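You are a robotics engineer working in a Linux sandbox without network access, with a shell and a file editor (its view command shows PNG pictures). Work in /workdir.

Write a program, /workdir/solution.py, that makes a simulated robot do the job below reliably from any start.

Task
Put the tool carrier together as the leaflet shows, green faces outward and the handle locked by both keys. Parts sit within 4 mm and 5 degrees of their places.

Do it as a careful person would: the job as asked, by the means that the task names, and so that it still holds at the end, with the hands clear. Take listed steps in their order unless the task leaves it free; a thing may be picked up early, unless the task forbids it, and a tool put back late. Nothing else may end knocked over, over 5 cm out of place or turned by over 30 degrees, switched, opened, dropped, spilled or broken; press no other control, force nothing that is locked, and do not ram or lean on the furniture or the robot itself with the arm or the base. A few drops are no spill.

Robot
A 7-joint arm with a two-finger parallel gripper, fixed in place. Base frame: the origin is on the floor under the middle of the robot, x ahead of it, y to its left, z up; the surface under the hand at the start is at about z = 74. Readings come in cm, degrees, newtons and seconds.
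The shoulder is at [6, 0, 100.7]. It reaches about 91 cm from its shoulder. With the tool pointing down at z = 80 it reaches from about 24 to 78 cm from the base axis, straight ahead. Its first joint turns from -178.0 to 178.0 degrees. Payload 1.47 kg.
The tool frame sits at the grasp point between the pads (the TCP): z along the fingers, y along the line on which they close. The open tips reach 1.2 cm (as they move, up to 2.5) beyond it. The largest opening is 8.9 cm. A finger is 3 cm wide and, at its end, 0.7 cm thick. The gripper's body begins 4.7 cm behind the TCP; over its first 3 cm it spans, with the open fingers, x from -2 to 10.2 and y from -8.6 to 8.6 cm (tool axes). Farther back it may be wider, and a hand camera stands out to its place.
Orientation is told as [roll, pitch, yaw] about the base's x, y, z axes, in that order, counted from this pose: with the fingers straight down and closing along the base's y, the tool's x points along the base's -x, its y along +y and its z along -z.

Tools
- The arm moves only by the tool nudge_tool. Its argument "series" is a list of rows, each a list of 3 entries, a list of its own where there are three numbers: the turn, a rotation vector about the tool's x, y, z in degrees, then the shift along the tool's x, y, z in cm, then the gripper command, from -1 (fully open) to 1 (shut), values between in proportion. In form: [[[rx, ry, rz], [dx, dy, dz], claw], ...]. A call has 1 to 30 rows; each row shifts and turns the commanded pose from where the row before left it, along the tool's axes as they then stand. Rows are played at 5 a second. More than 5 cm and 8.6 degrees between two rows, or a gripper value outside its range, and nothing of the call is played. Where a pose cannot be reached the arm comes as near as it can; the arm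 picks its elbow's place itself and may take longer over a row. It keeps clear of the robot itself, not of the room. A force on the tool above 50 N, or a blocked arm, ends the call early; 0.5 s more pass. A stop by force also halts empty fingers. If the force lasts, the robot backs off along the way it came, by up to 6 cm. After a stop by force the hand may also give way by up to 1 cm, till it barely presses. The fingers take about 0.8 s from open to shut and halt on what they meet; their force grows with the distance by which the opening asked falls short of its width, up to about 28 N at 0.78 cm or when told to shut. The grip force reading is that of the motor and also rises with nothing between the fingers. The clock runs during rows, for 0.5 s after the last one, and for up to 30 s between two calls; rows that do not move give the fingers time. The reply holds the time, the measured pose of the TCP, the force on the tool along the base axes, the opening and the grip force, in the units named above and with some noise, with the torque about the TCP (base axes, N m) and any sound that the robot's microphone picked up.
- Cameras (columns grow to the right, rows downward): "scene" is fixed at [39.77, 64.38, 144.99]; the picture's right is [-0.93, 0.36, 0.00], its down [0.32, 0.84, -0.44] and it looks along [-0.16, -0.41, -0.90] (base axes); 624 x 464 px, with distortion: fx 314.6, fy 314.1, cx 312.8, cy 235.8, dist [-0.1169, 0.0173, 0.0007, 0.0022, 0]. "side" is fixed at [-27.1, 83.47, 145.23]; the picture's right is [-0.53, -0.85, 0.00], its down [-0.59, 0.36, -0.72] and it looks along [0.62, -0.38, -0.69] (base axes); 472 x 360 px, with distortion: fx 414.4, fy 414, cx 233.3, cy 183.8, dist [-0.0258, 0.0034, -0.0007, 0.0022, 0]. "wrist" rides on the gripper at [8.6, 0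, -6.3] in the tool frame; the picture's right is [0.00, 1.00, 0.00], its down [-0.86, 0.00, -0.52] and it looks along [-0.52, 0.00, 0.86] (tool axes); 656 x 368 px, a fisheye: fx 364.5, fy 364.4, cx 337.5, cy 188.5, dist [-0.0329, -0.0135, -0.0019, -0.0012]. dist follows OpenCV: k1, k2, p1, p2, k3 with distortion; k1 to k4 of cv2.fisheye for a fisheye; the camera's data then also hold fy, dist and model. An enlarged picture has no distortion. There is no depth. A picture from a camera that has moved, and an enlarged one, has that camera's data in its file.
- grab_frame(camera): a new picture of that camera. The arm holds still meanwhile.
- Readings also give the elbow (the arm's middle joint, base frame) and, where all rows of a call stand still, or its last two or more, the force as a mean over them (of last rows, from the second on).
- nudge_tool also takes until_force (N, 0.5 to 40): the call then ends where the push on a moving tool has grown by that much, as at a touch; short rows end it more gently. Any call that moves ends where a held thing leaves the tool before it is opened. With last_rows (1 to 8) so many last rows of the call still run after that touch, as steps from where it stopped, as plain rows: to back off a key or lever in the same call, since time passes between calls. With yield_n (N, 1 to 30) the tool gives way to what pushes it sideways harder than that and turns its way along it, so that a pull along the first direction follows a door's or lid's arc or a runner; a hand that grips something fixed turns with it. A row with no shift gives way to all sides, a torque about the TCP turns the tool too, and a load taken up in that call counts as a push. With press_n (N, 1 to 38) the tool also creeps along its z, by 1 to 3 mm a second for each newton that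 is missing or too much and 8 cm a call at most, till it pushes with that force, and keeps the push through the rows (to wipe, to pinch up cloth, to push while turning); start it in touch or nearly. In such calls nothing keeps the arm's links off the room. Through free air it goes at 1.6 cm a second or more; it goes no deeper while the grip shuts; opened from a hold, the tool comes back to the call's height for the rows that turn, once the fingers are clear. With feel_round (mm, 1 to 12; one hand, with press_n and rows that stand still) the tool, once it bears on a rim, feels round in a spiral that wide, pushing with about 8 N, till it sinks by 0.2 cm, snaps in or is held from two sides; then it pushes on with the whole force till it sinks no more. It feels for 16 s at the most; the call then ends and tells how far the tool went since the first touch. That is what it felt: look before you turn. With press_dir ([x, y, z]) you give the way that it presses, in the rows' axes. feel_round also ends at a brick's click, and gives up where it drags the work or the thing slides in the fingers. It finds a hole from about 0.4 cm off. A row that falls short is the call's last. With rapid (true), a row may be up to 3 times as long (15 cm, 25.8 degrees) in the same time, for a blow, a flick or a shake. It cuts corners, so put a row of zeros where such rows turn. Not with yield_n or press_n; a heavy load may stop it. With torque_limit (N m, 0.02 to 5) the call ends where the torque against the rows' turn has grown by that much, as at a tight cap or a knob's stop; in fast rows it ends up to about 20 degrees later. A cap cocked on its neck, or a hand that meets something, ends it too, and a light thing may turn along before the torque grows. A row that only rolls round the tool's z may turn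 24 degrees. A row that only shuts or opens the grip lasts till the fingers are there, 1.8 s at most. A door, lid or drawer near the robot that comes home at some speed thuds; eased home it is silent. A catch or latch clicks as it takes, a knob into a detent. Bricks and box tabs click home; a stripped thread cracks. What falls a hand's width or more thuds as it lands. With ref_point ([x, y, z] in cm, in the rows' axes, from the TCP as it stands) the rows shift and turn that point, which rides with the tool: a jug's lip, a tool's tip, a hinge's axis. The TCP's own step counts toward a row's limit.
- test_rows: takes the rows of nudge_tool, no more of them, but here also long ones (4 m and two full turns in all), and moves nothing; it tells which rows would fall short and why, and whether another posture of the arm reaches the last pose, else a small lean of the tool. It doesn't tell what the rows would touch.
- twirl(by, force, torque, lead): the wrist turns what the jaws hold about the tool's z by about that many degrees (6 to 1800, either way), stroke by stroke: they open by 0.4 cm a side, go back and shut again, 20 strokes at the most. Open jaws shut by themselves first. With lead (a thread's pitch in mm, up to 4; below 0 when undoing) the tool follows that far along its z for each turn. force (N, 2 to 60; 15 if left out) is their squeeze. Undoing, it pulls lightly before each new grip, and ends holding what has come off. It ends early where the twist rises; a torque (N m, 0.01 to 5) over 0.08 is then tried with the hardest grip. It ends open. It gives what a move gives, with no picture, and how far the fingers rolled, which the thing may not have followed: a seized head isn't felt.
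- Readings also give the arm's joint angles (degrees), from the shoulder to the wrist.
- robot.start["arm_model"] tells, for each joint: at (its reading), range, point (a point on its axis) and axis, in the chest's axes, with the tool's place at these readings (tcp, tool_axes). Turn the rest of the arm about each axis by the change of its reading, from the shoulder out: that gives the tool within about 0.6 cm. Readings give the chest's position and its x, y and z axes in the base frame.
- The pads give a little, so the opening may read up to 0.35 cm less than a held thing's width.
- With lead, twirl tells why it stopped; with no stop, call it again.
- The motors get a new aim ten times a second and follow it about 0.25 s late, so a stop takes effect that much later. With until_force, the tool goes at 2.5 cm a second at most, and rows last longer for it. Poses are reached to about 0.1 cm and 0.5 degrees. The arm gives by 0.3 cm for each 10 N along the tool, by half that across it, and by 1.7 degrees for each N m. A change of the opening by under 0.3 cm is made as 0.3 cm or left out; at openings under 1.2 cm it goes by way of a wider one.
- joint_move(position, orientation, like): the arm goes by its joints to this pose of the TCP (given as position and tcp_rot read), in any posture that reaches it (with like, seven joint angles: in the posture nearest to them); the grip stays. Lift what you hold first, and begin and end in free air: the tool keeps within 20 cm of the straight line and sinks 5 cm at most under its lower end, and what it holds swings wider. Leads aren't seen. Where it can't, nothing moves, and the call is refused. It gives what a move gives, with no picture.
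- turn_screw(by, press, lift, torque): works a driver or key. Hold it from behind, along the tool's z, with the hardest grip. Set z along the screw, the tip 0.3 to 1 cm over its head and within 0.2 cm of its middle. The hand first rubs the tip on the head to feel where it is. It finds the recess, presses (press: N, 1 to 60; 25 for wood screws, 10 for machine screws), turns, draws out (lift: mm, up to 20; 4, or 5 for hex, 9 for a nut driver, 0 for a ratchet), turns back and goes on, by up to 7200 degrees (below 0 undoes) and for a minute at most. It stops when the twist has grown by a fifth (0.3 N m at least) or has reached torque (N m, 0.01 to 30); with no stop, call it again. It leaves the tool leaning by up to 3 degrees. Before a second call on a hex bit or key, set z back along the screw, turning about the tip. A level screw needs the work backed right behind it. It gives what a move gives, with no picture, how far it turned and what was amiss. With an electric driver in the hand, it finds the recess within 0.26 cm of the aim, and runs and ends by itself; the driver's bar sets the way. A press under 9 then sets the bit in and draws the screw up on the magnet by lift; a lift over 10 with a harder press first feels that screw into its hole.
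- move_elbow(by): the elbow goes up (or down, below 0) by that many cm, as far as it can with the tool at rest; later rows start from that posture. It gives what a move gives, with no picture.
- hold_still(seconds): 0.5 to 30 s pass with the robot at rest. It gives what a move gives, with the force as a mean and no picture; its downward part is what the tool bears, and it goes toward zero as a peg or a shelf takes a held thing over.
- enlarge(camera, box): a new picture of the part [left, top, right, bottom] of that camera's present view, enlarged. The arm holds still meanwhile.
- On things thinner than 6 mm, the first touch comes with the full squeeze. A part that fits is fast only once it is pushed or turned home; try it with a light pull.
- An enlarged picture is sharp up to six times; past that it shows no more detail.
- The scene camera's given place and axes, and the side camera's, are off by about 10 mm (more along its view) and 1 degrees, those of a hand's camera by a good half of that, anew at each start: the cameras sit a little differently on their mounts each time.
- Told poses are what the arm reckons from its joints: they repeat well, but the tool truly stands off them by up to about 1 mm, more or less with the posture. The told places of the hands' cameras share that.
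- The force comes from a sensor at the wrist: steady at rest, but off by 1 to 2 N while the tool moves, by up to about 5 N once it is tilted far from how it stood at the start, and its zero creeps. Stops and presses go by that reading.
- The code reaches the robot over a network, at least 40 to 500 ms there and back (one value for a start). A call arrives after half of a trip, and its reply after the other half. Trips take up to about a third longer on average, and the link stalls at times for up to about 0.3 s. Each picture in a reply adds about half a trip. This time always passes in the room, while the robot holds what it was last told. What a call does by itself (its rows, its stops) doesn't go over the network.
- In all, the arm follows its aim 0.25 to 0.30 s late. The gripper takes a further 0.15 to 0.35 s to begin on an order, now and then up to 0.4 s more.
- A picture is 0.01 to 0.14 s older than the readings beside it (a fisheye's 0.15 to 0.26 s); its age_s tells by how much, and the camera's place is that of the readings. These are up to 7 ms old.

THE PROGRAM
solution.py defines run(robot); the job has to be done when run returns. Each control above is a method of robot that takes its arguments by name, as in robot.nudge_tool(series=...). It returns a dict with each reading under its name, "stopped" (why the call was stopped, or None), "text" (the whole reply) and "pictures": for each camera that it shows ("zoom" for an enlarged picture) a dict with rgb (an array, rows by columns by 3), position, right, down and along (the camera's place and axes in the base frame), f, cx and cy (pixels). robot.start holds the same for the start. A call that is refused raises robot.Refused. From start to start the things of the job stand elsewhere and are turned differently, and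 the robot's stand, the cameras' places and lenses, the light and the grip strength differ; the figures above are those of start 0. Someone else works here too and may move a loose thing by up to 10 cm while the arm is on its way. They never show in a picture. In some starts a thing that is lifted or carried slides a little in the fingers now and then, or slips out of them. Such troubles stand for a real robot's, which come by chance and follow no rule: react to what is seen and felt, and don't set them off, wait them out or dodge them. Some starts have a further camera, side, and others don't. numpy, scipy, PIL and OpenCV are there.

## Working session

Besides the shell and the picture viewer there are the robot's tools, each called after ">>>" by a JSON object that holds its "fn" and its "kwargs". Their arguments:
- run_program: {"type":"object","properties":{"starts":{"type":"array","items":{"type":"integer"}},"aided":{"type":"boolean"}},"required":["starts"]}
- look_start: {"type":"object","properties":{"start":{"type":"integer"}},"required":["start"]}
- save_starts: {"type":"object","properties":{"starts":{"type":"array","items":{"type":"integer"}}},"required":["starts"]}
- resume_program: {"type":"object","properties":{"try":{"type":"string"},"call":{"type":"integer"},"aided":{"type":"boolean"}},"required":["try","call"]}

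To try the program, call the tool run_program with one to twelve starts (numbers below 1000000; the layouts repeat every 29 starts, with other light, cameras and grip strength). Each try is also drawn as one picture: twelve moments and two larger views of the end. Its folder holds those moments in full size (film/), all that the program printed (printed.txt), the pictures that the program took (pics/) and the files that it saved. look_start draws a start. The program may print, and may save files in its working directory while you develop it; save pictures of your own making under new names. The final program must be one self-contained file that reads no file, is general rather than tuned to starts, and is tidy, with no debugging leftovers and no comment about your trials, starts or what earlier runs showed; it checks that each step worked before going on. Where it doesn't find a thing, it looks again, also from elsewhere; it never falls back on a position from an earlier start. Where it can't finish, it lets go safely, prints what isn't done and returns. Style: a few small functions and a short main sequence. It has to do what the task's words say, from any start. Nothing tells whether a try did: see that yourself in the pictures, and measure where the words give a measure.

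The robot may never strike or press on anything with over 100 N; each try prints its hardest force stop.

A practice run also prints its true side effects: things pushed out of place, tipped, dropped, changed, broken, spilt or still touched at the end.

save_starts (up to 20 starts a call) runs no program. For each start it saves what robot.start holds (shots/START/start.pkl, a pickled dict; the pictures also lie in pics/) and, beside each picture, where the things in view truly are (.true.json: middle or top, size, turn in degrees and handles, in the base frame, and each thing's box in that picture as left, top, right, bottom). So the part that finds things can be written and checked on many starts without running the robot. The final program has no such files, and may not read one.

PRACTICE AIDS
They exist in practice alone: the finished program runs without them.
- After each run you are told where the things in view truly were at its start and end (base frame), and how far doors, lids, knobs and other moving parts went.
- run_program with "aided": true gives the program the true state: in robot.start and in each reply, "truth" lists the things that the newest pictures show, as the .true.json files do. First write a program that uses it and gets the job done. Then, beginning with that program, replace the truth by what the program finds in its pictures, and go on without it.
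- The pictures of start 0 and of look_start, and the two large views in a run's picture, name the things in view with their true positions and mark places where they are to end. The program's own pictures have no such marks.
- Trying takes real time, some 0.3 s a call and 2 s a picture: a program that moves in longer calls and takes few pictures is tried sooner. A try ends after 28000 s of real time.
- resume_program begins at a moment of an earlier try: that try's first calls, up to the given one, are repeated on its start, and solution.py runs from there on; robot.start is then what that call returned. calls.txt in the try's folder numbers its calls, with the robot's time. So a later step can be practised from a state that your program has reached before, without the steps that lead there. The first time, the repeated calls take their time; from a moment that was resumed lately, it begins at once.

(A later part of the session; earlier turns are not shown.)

View /workdir/tmp/m.png

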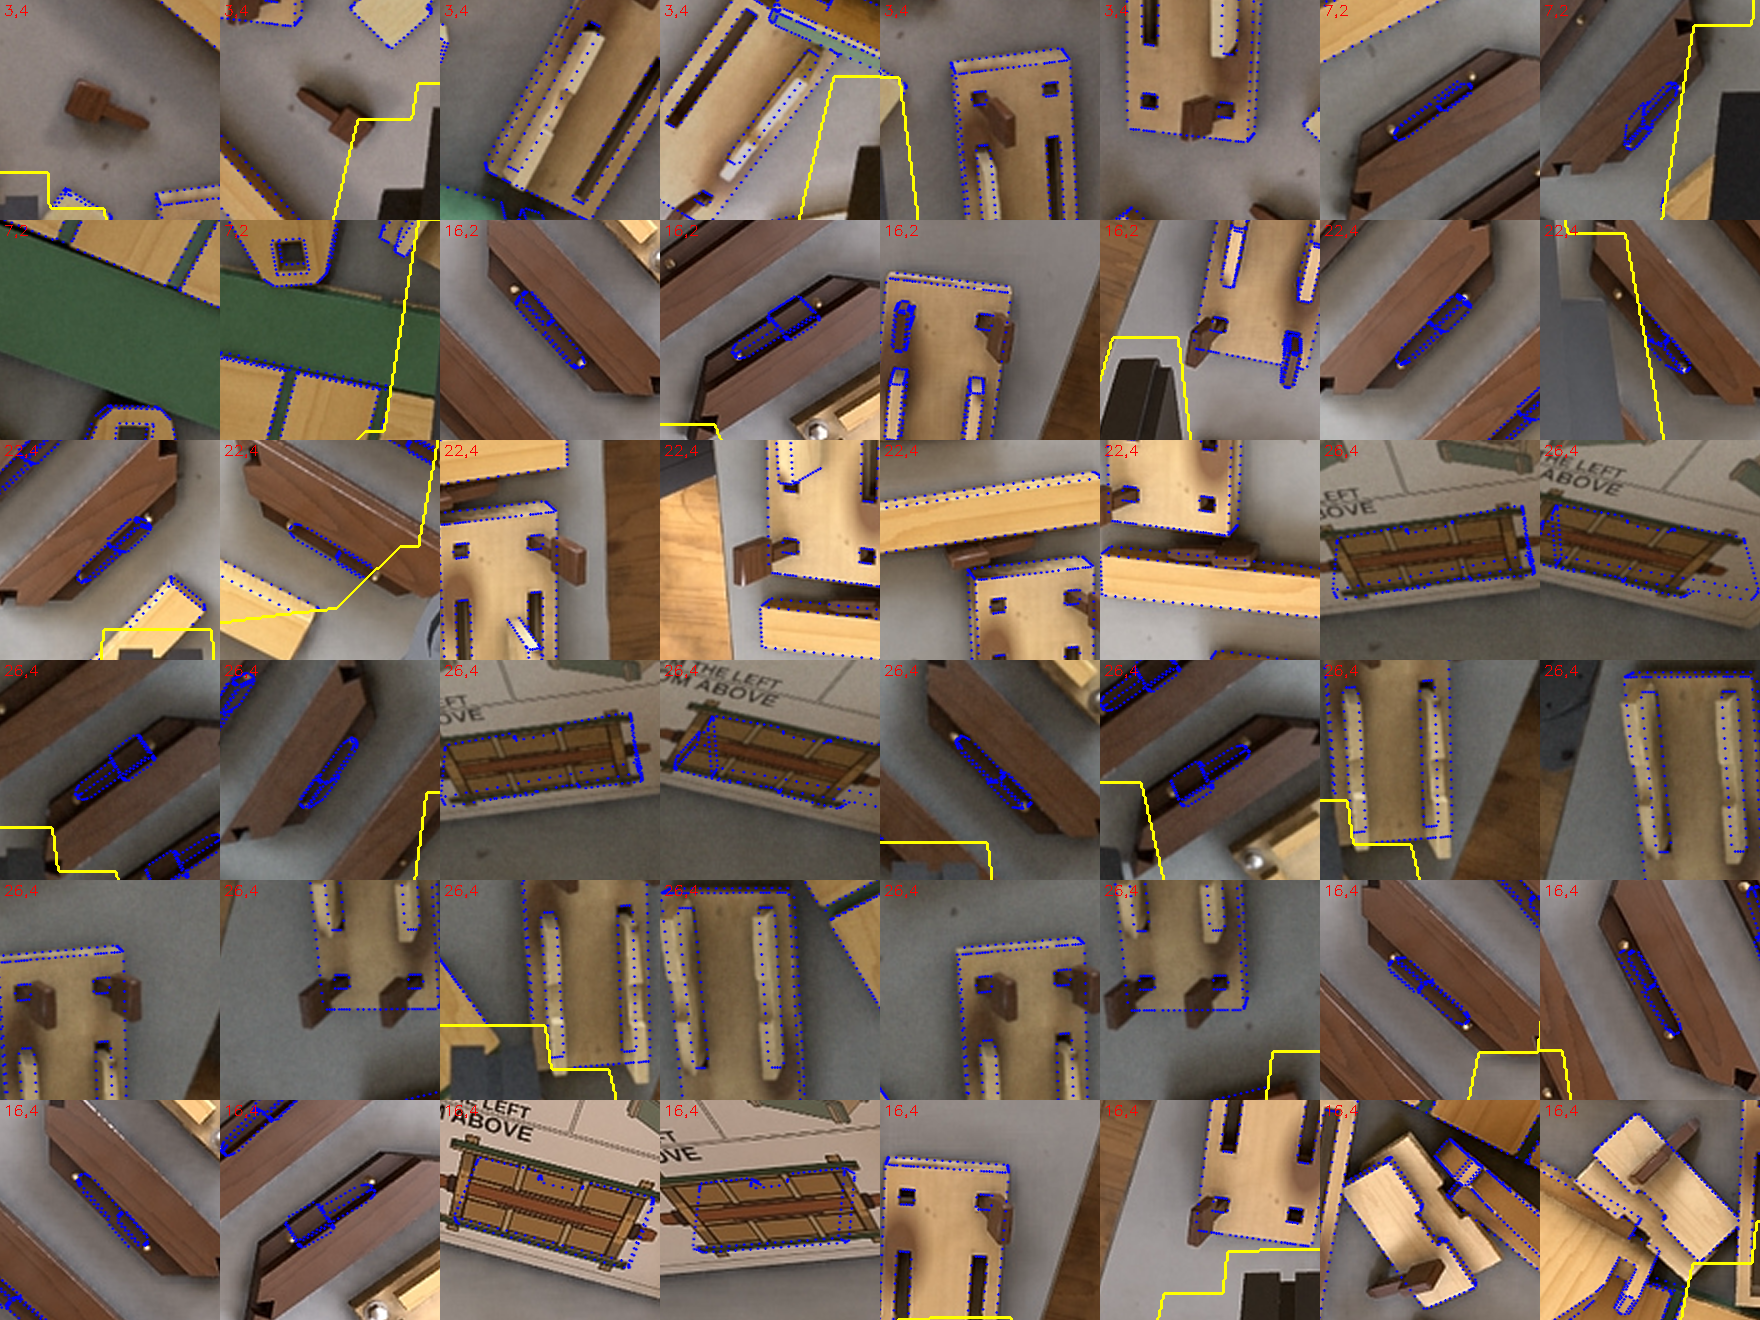

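```bash
cd /workdir; wc -l src/*; cat src/10_base.py src/15_note.py src/20_shapes.py
```

```text
   90 src/10_base.py
    8 src/15_note.py
  181 src/20_shapes.py
  114 src/30_arm.py
  548 src/40_see.py
  252 src/50_plan.py
  585 src/60_work.py
    6 src/NOTES.md
    3 src/build.sh
   26 src/hooks_bar.py
   89 src/hooks_dev.py
   18 src/hooks_elbow.py
   17 src/hooks_hand.py
   21 src/hooks_ramp.py
   17 src/hooks_survey.py
 1975 total
"""Puts the wooden tool carrier together in the order of its leaflet.

Lengths are in cm, angles in degrees, and a pose is a 4 x 4 matrix in the base frame.
"""
from collections import namedtuple
from contextlib import suppress
from functools import lru_cache
from itertools import combinations, permutations, product

import cv2
import numpy as np
from scipy import fft, ndimage
from scipy.optimize import least_squares
from scipy.spatial import ConvexHull, cKDTree
from scipy.spatial.transform import Rotation

inv, norm = np.linalg.inv, np.linalg.norm

TABLE = 74.0
SHOULDER = np.array([6.0, 0.0, 100.7])
FULL_OPEN = 8.88
DOWN = np.diag([-1.0, 1.0, -1.0, 1.0])
CAMERA = np.array([[0, -0.8561, -0.5168, 8.635], [1, 0, 0, 0], [0, -0.5168, 0.8561, -6.32], [0, 0, 0, 1]])


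class Trouble(Exception):
    """A step did not work."""


# ---------------------------------------------------------------- poses

def shift(x=0.0, y=0.0, z=0.0):
    T = np.eye(4)
    T[:3, 3] = x, y, z
    return T


def turn(x=0.0, y=0.0, z=0.0):
    T = np.eye(4)
    T[:3, :3] = Rotation.from_rotvec([x, y, z], degrees=True).as_matrix()
    return T


SAME, REVERSED = turn(), turn(z=180)


def twist(v):
    return shift(*v[:3]) @ turn(*v[3:])


def untwist(T):
    return np.r_[T[:3, 3], Rotation.from_matrix(T[:3, :3]).as_rotvec(degrees=True)]


def apply(T, points):
    return points @ T[:3, :3].T + T[:3, 3]


def unit(v):
    return v / (norm(v, axis=-1, keepdims=True) + 1e-12)


def wrap(angle):
    return (angle + 180) % 360 - 180


def heading(v):
    return np.degrees(np.arctan2(v[1], v[0]))


def gap(A, B):
    """Distance and angle between two poses."""
    v = untwist(inv(A) @ B)
    return norm(v[:3]), norm(v[3:])


def upward(pose):
    """The axis of a part that points up."""
    k = np.argmax(abs(pose[2, :3]))
    return np.sign(pose[2, k]) * np.eye(3)[k]


def upright(pose):
    return upward(pose)[2] > 0


def around(bearing, radius, z):
    return shift(*SHOULDER[:2], z) @ turn(z=bearing) @ shift(radius)


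LOG = []


def note(*a):
    LOG.append(" ".join(np.array2string(x, precision=2, suppress_small=True) if isinstance(x, np.ndarray) else
                        "%.2f" % x if isinstance(x, (float, np.floating)) else str(x) for x in a).replace("np.float64", ""))


# ---------------------------------------------------------------- shapes

WOOD, GREEN, RED, ANY = range(4)


def slab(profile, y0, y1):
    """Corners of a convex (x, z) profile drawn out along y."""
    return np.array([(x, y, z) for x, z in profile for y in (y0, y1)], float)


def block(x0, x1, y0, y1, z0, z1):
    return slab(product((x0, x1), (z0, z1)), y0, y1)


def pair(corners):
    return [corners, corners * [-1, 1, 1]]


def even(half):
    return half + [(-x, z) for x, z in half]


class Solid:
    """A body of convex pieces, each with a colour."""

    def __init__(self, *groups):
        self.pieces = [p for _, pieces in groups for p in pieces]
        self.colours = [colour for colour, pieces in groups for _ in pieces]
        self.planes = [np.unique(ConvexHull(p).equations.round(6) + 0.0, axis=0) for p in self.pieces]
        self.corners = np.vstack(self.pieces)
        self.size = np.ptp(self.corners, axis=0)
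        self.middle = (self.corners.min(0) + self.corners.max(0)) / 2
        self.firsts = np.cumsum([0] + [len(p) for p in self.planes[:-1]])
        self.all_planes = np.vstack(self.planes)

    def distances(self, points):
        """How far each point lies outside each piece."""
        return np.maximum.reduceat(points @ self.all_planes[:, :3].T + self.all_planes[:, 3], self.firsts, axis=1)

    def hides(self, points, eye):
        """Which points the body hides from the eye."""
        height = points @ self.all_planes[:, :3].T + self.all_planes[:, 3] + 0.02
        slope = (eye - points) @ self.all_planes[:, :3].T + 1e-12
        enter = np.maximum.reduceat(np.where(slope < 0, -height / slope, 0), self.firsts, axis=1)
        leave = np.minimum.reduceat(np.where(slope > 0, -height / slope, 1), self.firsts, axis=1)
        return (np.maximum(enter, 0) < np.minimum(leave, 1)).any(1)


class Shape(Solid):
    """A solid with points along its edges (to see it by) and on its skin (to keep clear of it)."""

    def __init__(self, *groups, bevel=0.06):
        super().__init__(*groups)
        self.bevel = bevel
        self.edges = np.vstack([self.edge_points(k) for k in range(len(self.pieces))])
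        skins = [self.skin_points(k) for k in range(len(self.pieces))]
        self.skin = np.vstack(skins)
        self.skin_colours = np.repeat(self.colours, [len(s) for s in skins])
        self.cloud = np.vstack([self.corners, self.edges[::10, 0], self.skin[:, 0]])

    def edge_points(self, k):
        """Rows of point, direction and the two face normals; seams within one colour are left out."""
        corners, planes, rows = self.pieces[k], self.planes[k], []
        on = abs(corners @ planes[:, :3].T + planes[:, 3]) < 1e-3
        for i, j in combinations(range(len(planes)), 2):
            ends = corners[on[:, i] & on[:, j]]
            if len(ends) == 2 and norm(ends[1] - ends[0]) > 0.38:
                length, way = norm(ends[1] - ends[0]), unit(ends[1] - ends[0])
                for s in np.linspace(0.12, length - 0.12, int(7 + 12 * length ** 0.75)):
                    rows.append([ends[0] + s * way, way, planes[i, :3], planes[j, :3]])
        rows = np.array(rows)
        real = np.ones(len(rows), bool)
        for a, b in ((rows[:, 2], rows[:, 3]), (rows[:, 3], rows[:, 2])):
            beyond = rows[:, 0] + 0.04 * unit(b - a * (a * b).sum(1, keepdims=True)) - 0.02 * a
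            real &= self.distances(beyond)[:, np.equal(self.colours, self.colours[k])].min(1) > 0
        return rows[real]

    def skin_points(self, k):
        """Rows of point and normal."""
        corners, rows = self.pieces[k], []
        spans = zip(corners.min(0), corners.max(0))
        grid = np.array(list(product(*[np.linspace(a + 0.2, b - 0.2, int(1.5 + b - a)) for a, b in spans])))
        for plane in self.planes[k]:
            points = grid - (grid @ plane[:3] + plane[3])[:, None] * plane[:3]
            points = points[np.unique(np.round(points / 0.8), axis=0, return_index=True)[1]]
            bare = self.distances(points + 0.05 * plane[:3]).min(1) > 0
            rows += [[p, plane[:3]] for p in points[bare & (self.distances(points)[:, k] < 1e-3)]]
        return np.array(rows).reshape(-1, 2, 3)


def side_layer(y0, y1, middle):
    return (middle + pair(block(8.57, 10.03, y0, y1, 3.2, 6.4))
            + pair(slab([(10.03, 0), (11.4, 0), (11.4, 6), (11, 6.4), (10.03, 6.4)], y0, y1)))


# Every part stands on z = 0, is longest along x and is gripped across y.
END = Shape((WOOD, [block(-6.8, 6.8, -0.7, 0.7, 0, 3.2), block(-4.55, 4.55, 0.7, 2.1, 0, 1.2),
                    slab(even([(4.6, 3.2), (4.6, 6.4), (4.3, 7.85), (3.11, 11.5)]), -0.7, 0.7),
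                    slab(even([(2.26, 14.1), (2.19, 14.3), (1.45, 15)]), -0.7, 0.7)]
             + pair(slab([(1.1, 11.5), (3.11, 11.5), (2.26, 14.1), (1.1, 14.1)], -0.7, 0.7))
             + pair(slab([(5.87, 3.2), (6.8, 3.2), (6.8, 6.2), (6.6, 6.4), (6.07, 6.4), (5.87, 6.2)], -0.7, 0.7))),
            bevel=0.08)
SLAT = Shape((WOOD, [block(-8.54, 8.54, -1.5, 1.5, 0, 1.4)]))
SIDE = Shape((GREEN, side_layer(-0.6, 0.2, [block(-8.57, 8.57, -0.6, 0.2, 0, 6.4)])),
             (WOOD, side_layer(0.2, 0.6, [slab(even([(2.97, 0), (2.97, 6.23), (2.8, 6.4)]), 0.2, 0.6)]
                               + pair(slab([(3.83, 0), (3.83, 6.23), (4, 6.4), (8.57, 6.4), (8.57, 0)], 0.2, 0.6)))),
             bevel=0.04)
DIVIDER = Shape((WOOD, [block(-5, 5, -0.4, 0.4, 0, 3.2)]
                 + pair(slab([(1.24, 3.2), (1.24, 3.65), (1.39, 3.8), (5, 3.8), (5, 3.2)], -0.4, 0.4))), bevel=0.04)
HOLDER = Shape((RED, [block(-5, 5, -1.2, 1.2, 0.6, 1.6), block(-2.95, 2.95, -1.2, 1.2, 0, 0.6)]
                + pair(block(3.86, 5, -1.2, 1.2, 0, 0.6))), bevel=0.04)
CHEEK = slab([(0.43, 0), (0.43, 2.08), (0.55, 2.2), (0.9, 2.2), (0.9, 0)], 9.8, 11.1)[:, [1, 0, 2]]
BAR = Shape((RED, [slab(even([(10.03, 0), (10.03, 2.08), (9.91, 2.2)]), -0.9, 0.9)] + pair(CHEEK) + pair(CHEEK * [1, -1, 1])
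             + pair(np.vstack([slab([(10.89, 0), (10.89, 2.08), (11.01, 2.2), (12, 2.2), (12, 0)], -0.9, 0.9),
                               block(12, 12.8, -0.65, 0.65, 0.25, 1.95)[4:]]))), bevel=0.1)
KEY = Shape((RED, [np.vstack([block(-1.2, 1.2, -0.3, 0.3, 3.3, 5.5), block(-1.1, 1.1, -0.4, 0.4, 3.3, 5.5),
                              block(-1.1, 1.1, -0.3, 0.3, 3.2, 5.6)]),
                   np.vstack([block(-0.4, 0.4, -0.4, 0.4, 0.6, 3.2), slab([(-0.22, 0), (0.22, 0)], -0.22, 0.22)])]), bevel=0)
STAND = Shape((WOOD, [block(-8.4, 8.4, -3.8, 3.8, 0, 0.5)]
               + [block(-8.4, 8.4, *y, 0.5, 1.9) for y in ((-3.8, -2.88), (-1.93, 1.93), (2.88, 3.8))]
               + [block(*x, y, y + 0.95, 0.5, 1.9) for x in ((-8.4, -7.5), (2.75, 5.92), (6.88, 8.4)) for y in (-2.88, 1.93)]),
              bevel=0.04)
IN_STAND = [(shape, shift(x, y, 0.5)) for shape, x in ((DIVIDER, -2.4), (KEY, 6.4)) for y in (-2.4, 2.4)]
FULL_STAND = Shape((WOOD, [block(-8.4, 8.4, -3.8, 3.8, 0, 1.9)]),
                   *[(s.colours[0], [apply(T, p) for p in s.pieces]) for s, T in IN_STAND])
LOPSIDED = END, SIDE, STAND, FULL_STAND
KIT = {SIDE: 2, END: 2, STAND: 1, SLAT: 3, BAR: 1, HOLDER: 1, DIVIDER: 2, KEY: 2}
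NAMES = {END: "end", SLAT: "slat", SIDE: "side", DIVIDER: "divider", HOLDER: "bit holder", BAR: "handle bar", KEY: "key",
         STAND: "stand", FULL_STAND: "stand"}

# The other ways in which each part can lie on the table, apart from upside down.
TIPPED, ON_END = turn(x=90), [turn(y=90), turn(y=-90)]
FALLEN = {END: [TIPPED, turn(x=-95.8)], SIDE: [TIPPED, turn(x=-90)], SLAT: [TIPPED], DIVIDER: [TIPPED], HOLDER: [TIPPED],
          BAR: [TIPPED], KEY: [TIPPED]}


def resting(shape, rotation):
    """The pose in which the shape, turned like this, lies about the origin on z = 0."""
    return shift(*-apply(rotation, shape.middle)[:2], -apply(rotation, shape.corners)[:, 2].min()) @ rotation


def tip_depth(width):
    """How far the finger tips stand out beyond the TCP."""
    return np.sqrt(5.5 ** 2 - (width / 2 - 0.83) ** 2) - 2.97


@lru_cache(None)
def gripper(width):
    """The hand in the tool's axes: fingers, knuckles, body, wrist and camera."""
    y, z = width / 2, tip_depth(width)
    knuckle = y + 5.25 - 0.13 * width
    finger = [block(-1.55, 1.55, y, y + 0.7, z - 1.2, z), block(-1.55, 1.55, y, y + 1.5, z - 4.4, z - 0.85),
              np.vstack([block(-1.55, 1.55, y + 0.3, y + 1.7, z - 6, z - 4), block(-1.55, 1.55, y, y + 3.2, -6, z - 5.9)]),
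              block(-0.65, 0.65, y + 2, knuckle, -7.5, z - 6.2 - 0.12 * width)]
    body = [np.vstack([block(-2.5, 2.5, -5.1, 5.1, -6, -4.7), block(-3.75, 3.75, -4.6, 4.6, -15, -14)]),
            block(-3.8, 3.8, -5.2, 5.2, -30, -15), block(-5.6, -3, -1.6, 1.6, -12, -8.3),
            slab([(7.2, -7.7), (8.5, -9.8), (10.75, -8.55), (9.5, -6.5)], -1.25, 1.25),
            slab([(3, -12.7), (3, -11.4), (8, -8.6), (8, -9.5)], -0.5, 0.5)]
    return Solid((ANY, finger + [p * [1, -1, 1] for p in finger] + body))


class Part:
    def __init__(self, name, shape, pose):
        self.name, self.shape, self.pose = name, shape, pose

    def cloud(self):
        return apply(self.pose, self.shape.cloud)

    def middle(self):
        return apply(self.pose, self.shape.middle)

    def point(self, x=0.0, y=0.0, z=0.0):
        return apply(self.pose, np.array([x, y, z]))

    def in_stand(self):
        return self.shape in (DIVIDER, KEY) and upright(self.pose) and abs(self.pose[2, 3] - TABLE - 0.5) < 0.3

    def at(self, pose):
        return Part(self.name, self.shape, pose)
```

```bash
cd /workdir; cat src/30_arm.py
```

```text
# ---------------------------------------------------------------- the arm

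def wrist_joint(tool):
    """Where the joint before the last lies: behind the hand and towards the shoulder."""
    axis = tool[:3, 2]
    behind = tool[:3, 3] - 24.7 * axis
    return behind + 7.6 * unit(np.cross(axis, np.cross(SHOULDER - behind, axis)))


def spare_reach(tool):
    """How much farther the arm could stretch, or fold, with the tool at this pose."""
    wrist = wrist_joint(tool) - SHOULDER
    return min(64.9 - norm(wrist), norm(wrist[:2]) - 16, norm(tool[:2, 3] - SHOULDER[:2]) - 21)


def polar(tool):
    """Bearing, radius, height, roll of the last joint and lean of a tool pose."""
    offset = tool[:3, 3] - SHOULDER
    bearing = heading(offset)
    axis = (turn(z=-bearing) @ tool)[:3, 2]
    lean = unit(np.cross([0, 0, -1], axis)) * np.degrees(np.arccos(np.clip(-axis[2], -1, 1)))
    roll = heading((turn(*-lean) @ turn(z=-bearing) @ tool)[:3, 0])
    return np.array([bearing, norm(offset[:2]), tool[2, 3], roll, *lean[:2]])


def unpolar(v):
    return around(*v[:3]) @ turn(*v[4:]) @ turn(z=v[3] + 180) @ DOWN


def aimed(spot, roll, pitch, height):
    """The tool pose at which the camera looks at a spot from this far above it."""
    tool = turn(z=heading(spot - SHOULDER) + roll + 180) @ DOWN @ turn(y=pitch)
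    camera = tool @ CAMERA
    return shift(*(spot - camera[:3, 3] + camera[:3, 2] * height / camera[2, 2])) @ tool


def line(start, goal, step=3.5):
    """Poses on the straight way to goal, a row apart."""
    distance, angle = gap(start, goal)
    n = max(1, int(np.ceil(max(distance / step, angle / min(8.0, 4 * step)))))
    v = untwist(inv(start) @ goal)
    return [start @ twist(v * k / n) for k in range(1, n + 1)]


def sweep(start, goal):
    """Poses on a straight way that turns the tool so that the last joint stays in its range."""
    a, b = polar(start), polar(goal)

    def between(t):
        offset = start[:3, 3] * (1 - t) + goal[:3, 3] * t - SHOULDER
        return unpolar([heading(offset), max(norm(offset[:2]), min(a[1], b[1], 42)), *(a + (b - a) * t)[2:]])

    steps = np.array([gap(between(k / 8), between((k + 1) / 8)) for k in range(8)])
    n = max(1, int(np.ceil(8 * (steps / [4.0, 7.5]).max())))
    return [between(k / n) for k in range(1, n + 1)]


class Arm:
    """Plays poses as rows and keeps the latest readings."""

    def __init__(self, robot):
        self.robot = robot
        self.width = FULL_OPEN
        self.read(robot.start)
        self.aim = self.pose

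    def read(self, reply):
        self.reply = reply
        lean = Rotation.from_euler("xyz", reply["tcp_rot"], degrees=True).as_rotvec(degrees=True)
        self.pose = shift(*reply["position"]) @ turn(*lean) @ DOWN
        self.opening = reply["opening"]
        self.force = np.array(reply["ft_force"])
        return reply["stopped"]

    def play(self, poses, width=None, rest=1, **guard):
        """Runs through the poses; gives the reason if the robot stopped early."""
        self.width = self.width if width is None else width
        claw = float(np.clip(1 - 2 * self.width / FULL_OPEN, -1, 1))
        poses = [self.aim] + list(poses)
        steps = [untwist(inv(a) @ b) for a, b in zip(poses, poses[1:])] + [np.zeros(6)] * rest
        rows = [[v[3:].tolist(), v[:3].tolist(), claw] for v in steps]
        for k in range(0, len(rows), 30):
            stopped = self.read(self.robot.nudge_tool(series=rows[k:k + 30], **guard))
            if stopped:
                break
        # The motors leave out the very smallest steps; asking for these again would only make them hunt.
        way, spin = untwist(inv(self.pose) @ poses[-1]).reshape(2, 3)
        self.aim = self.pose @ shift(*unit(way) * min(norm(way) / 2, 0.04)) @ turn(*unit(spin) * min(norm(spin), 0.28))
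        return stopped

    def go(self, goal, step=3.5, **options):
        stopped = self.play(line(self.pose, goal, step), **options)
        note("   go", untwist(inv(goal) @ self.pose), self.force, stopped and stopped[:60] or "")
        return stopped

    def jaws(self, width):
        self.play([], width)

    def raise_elbow(self):
        """Brings the elbow back to the top if it has drifted to one side. The hand must be well clear of things."""
        if abs(self.reply["joint angles"][2]) > 30:
            bearing, _, _, roll = polar(self.pose)[:4]
            with suppress(self.robot.Refused):
                self.read(self.robot.joint_move(position=self.reply["position"], orientation=self.reply["tcp_rot"],
                                                like=[bearing, 20, 0, 90, 0, 70, -roll]))
                self.aim = self.pose
            note("   elbow", self.reply["joint angles"])

    def picture(self, width):
        """The middle of the wrist camera's view, this many pixels wide and free of distortion."""
        box = [337 - width // 2, 0, 337 + width // 2, 368]
        return self.robot.enlarge(camera="wrist", box=box)["pictures"]["zoom"]
```

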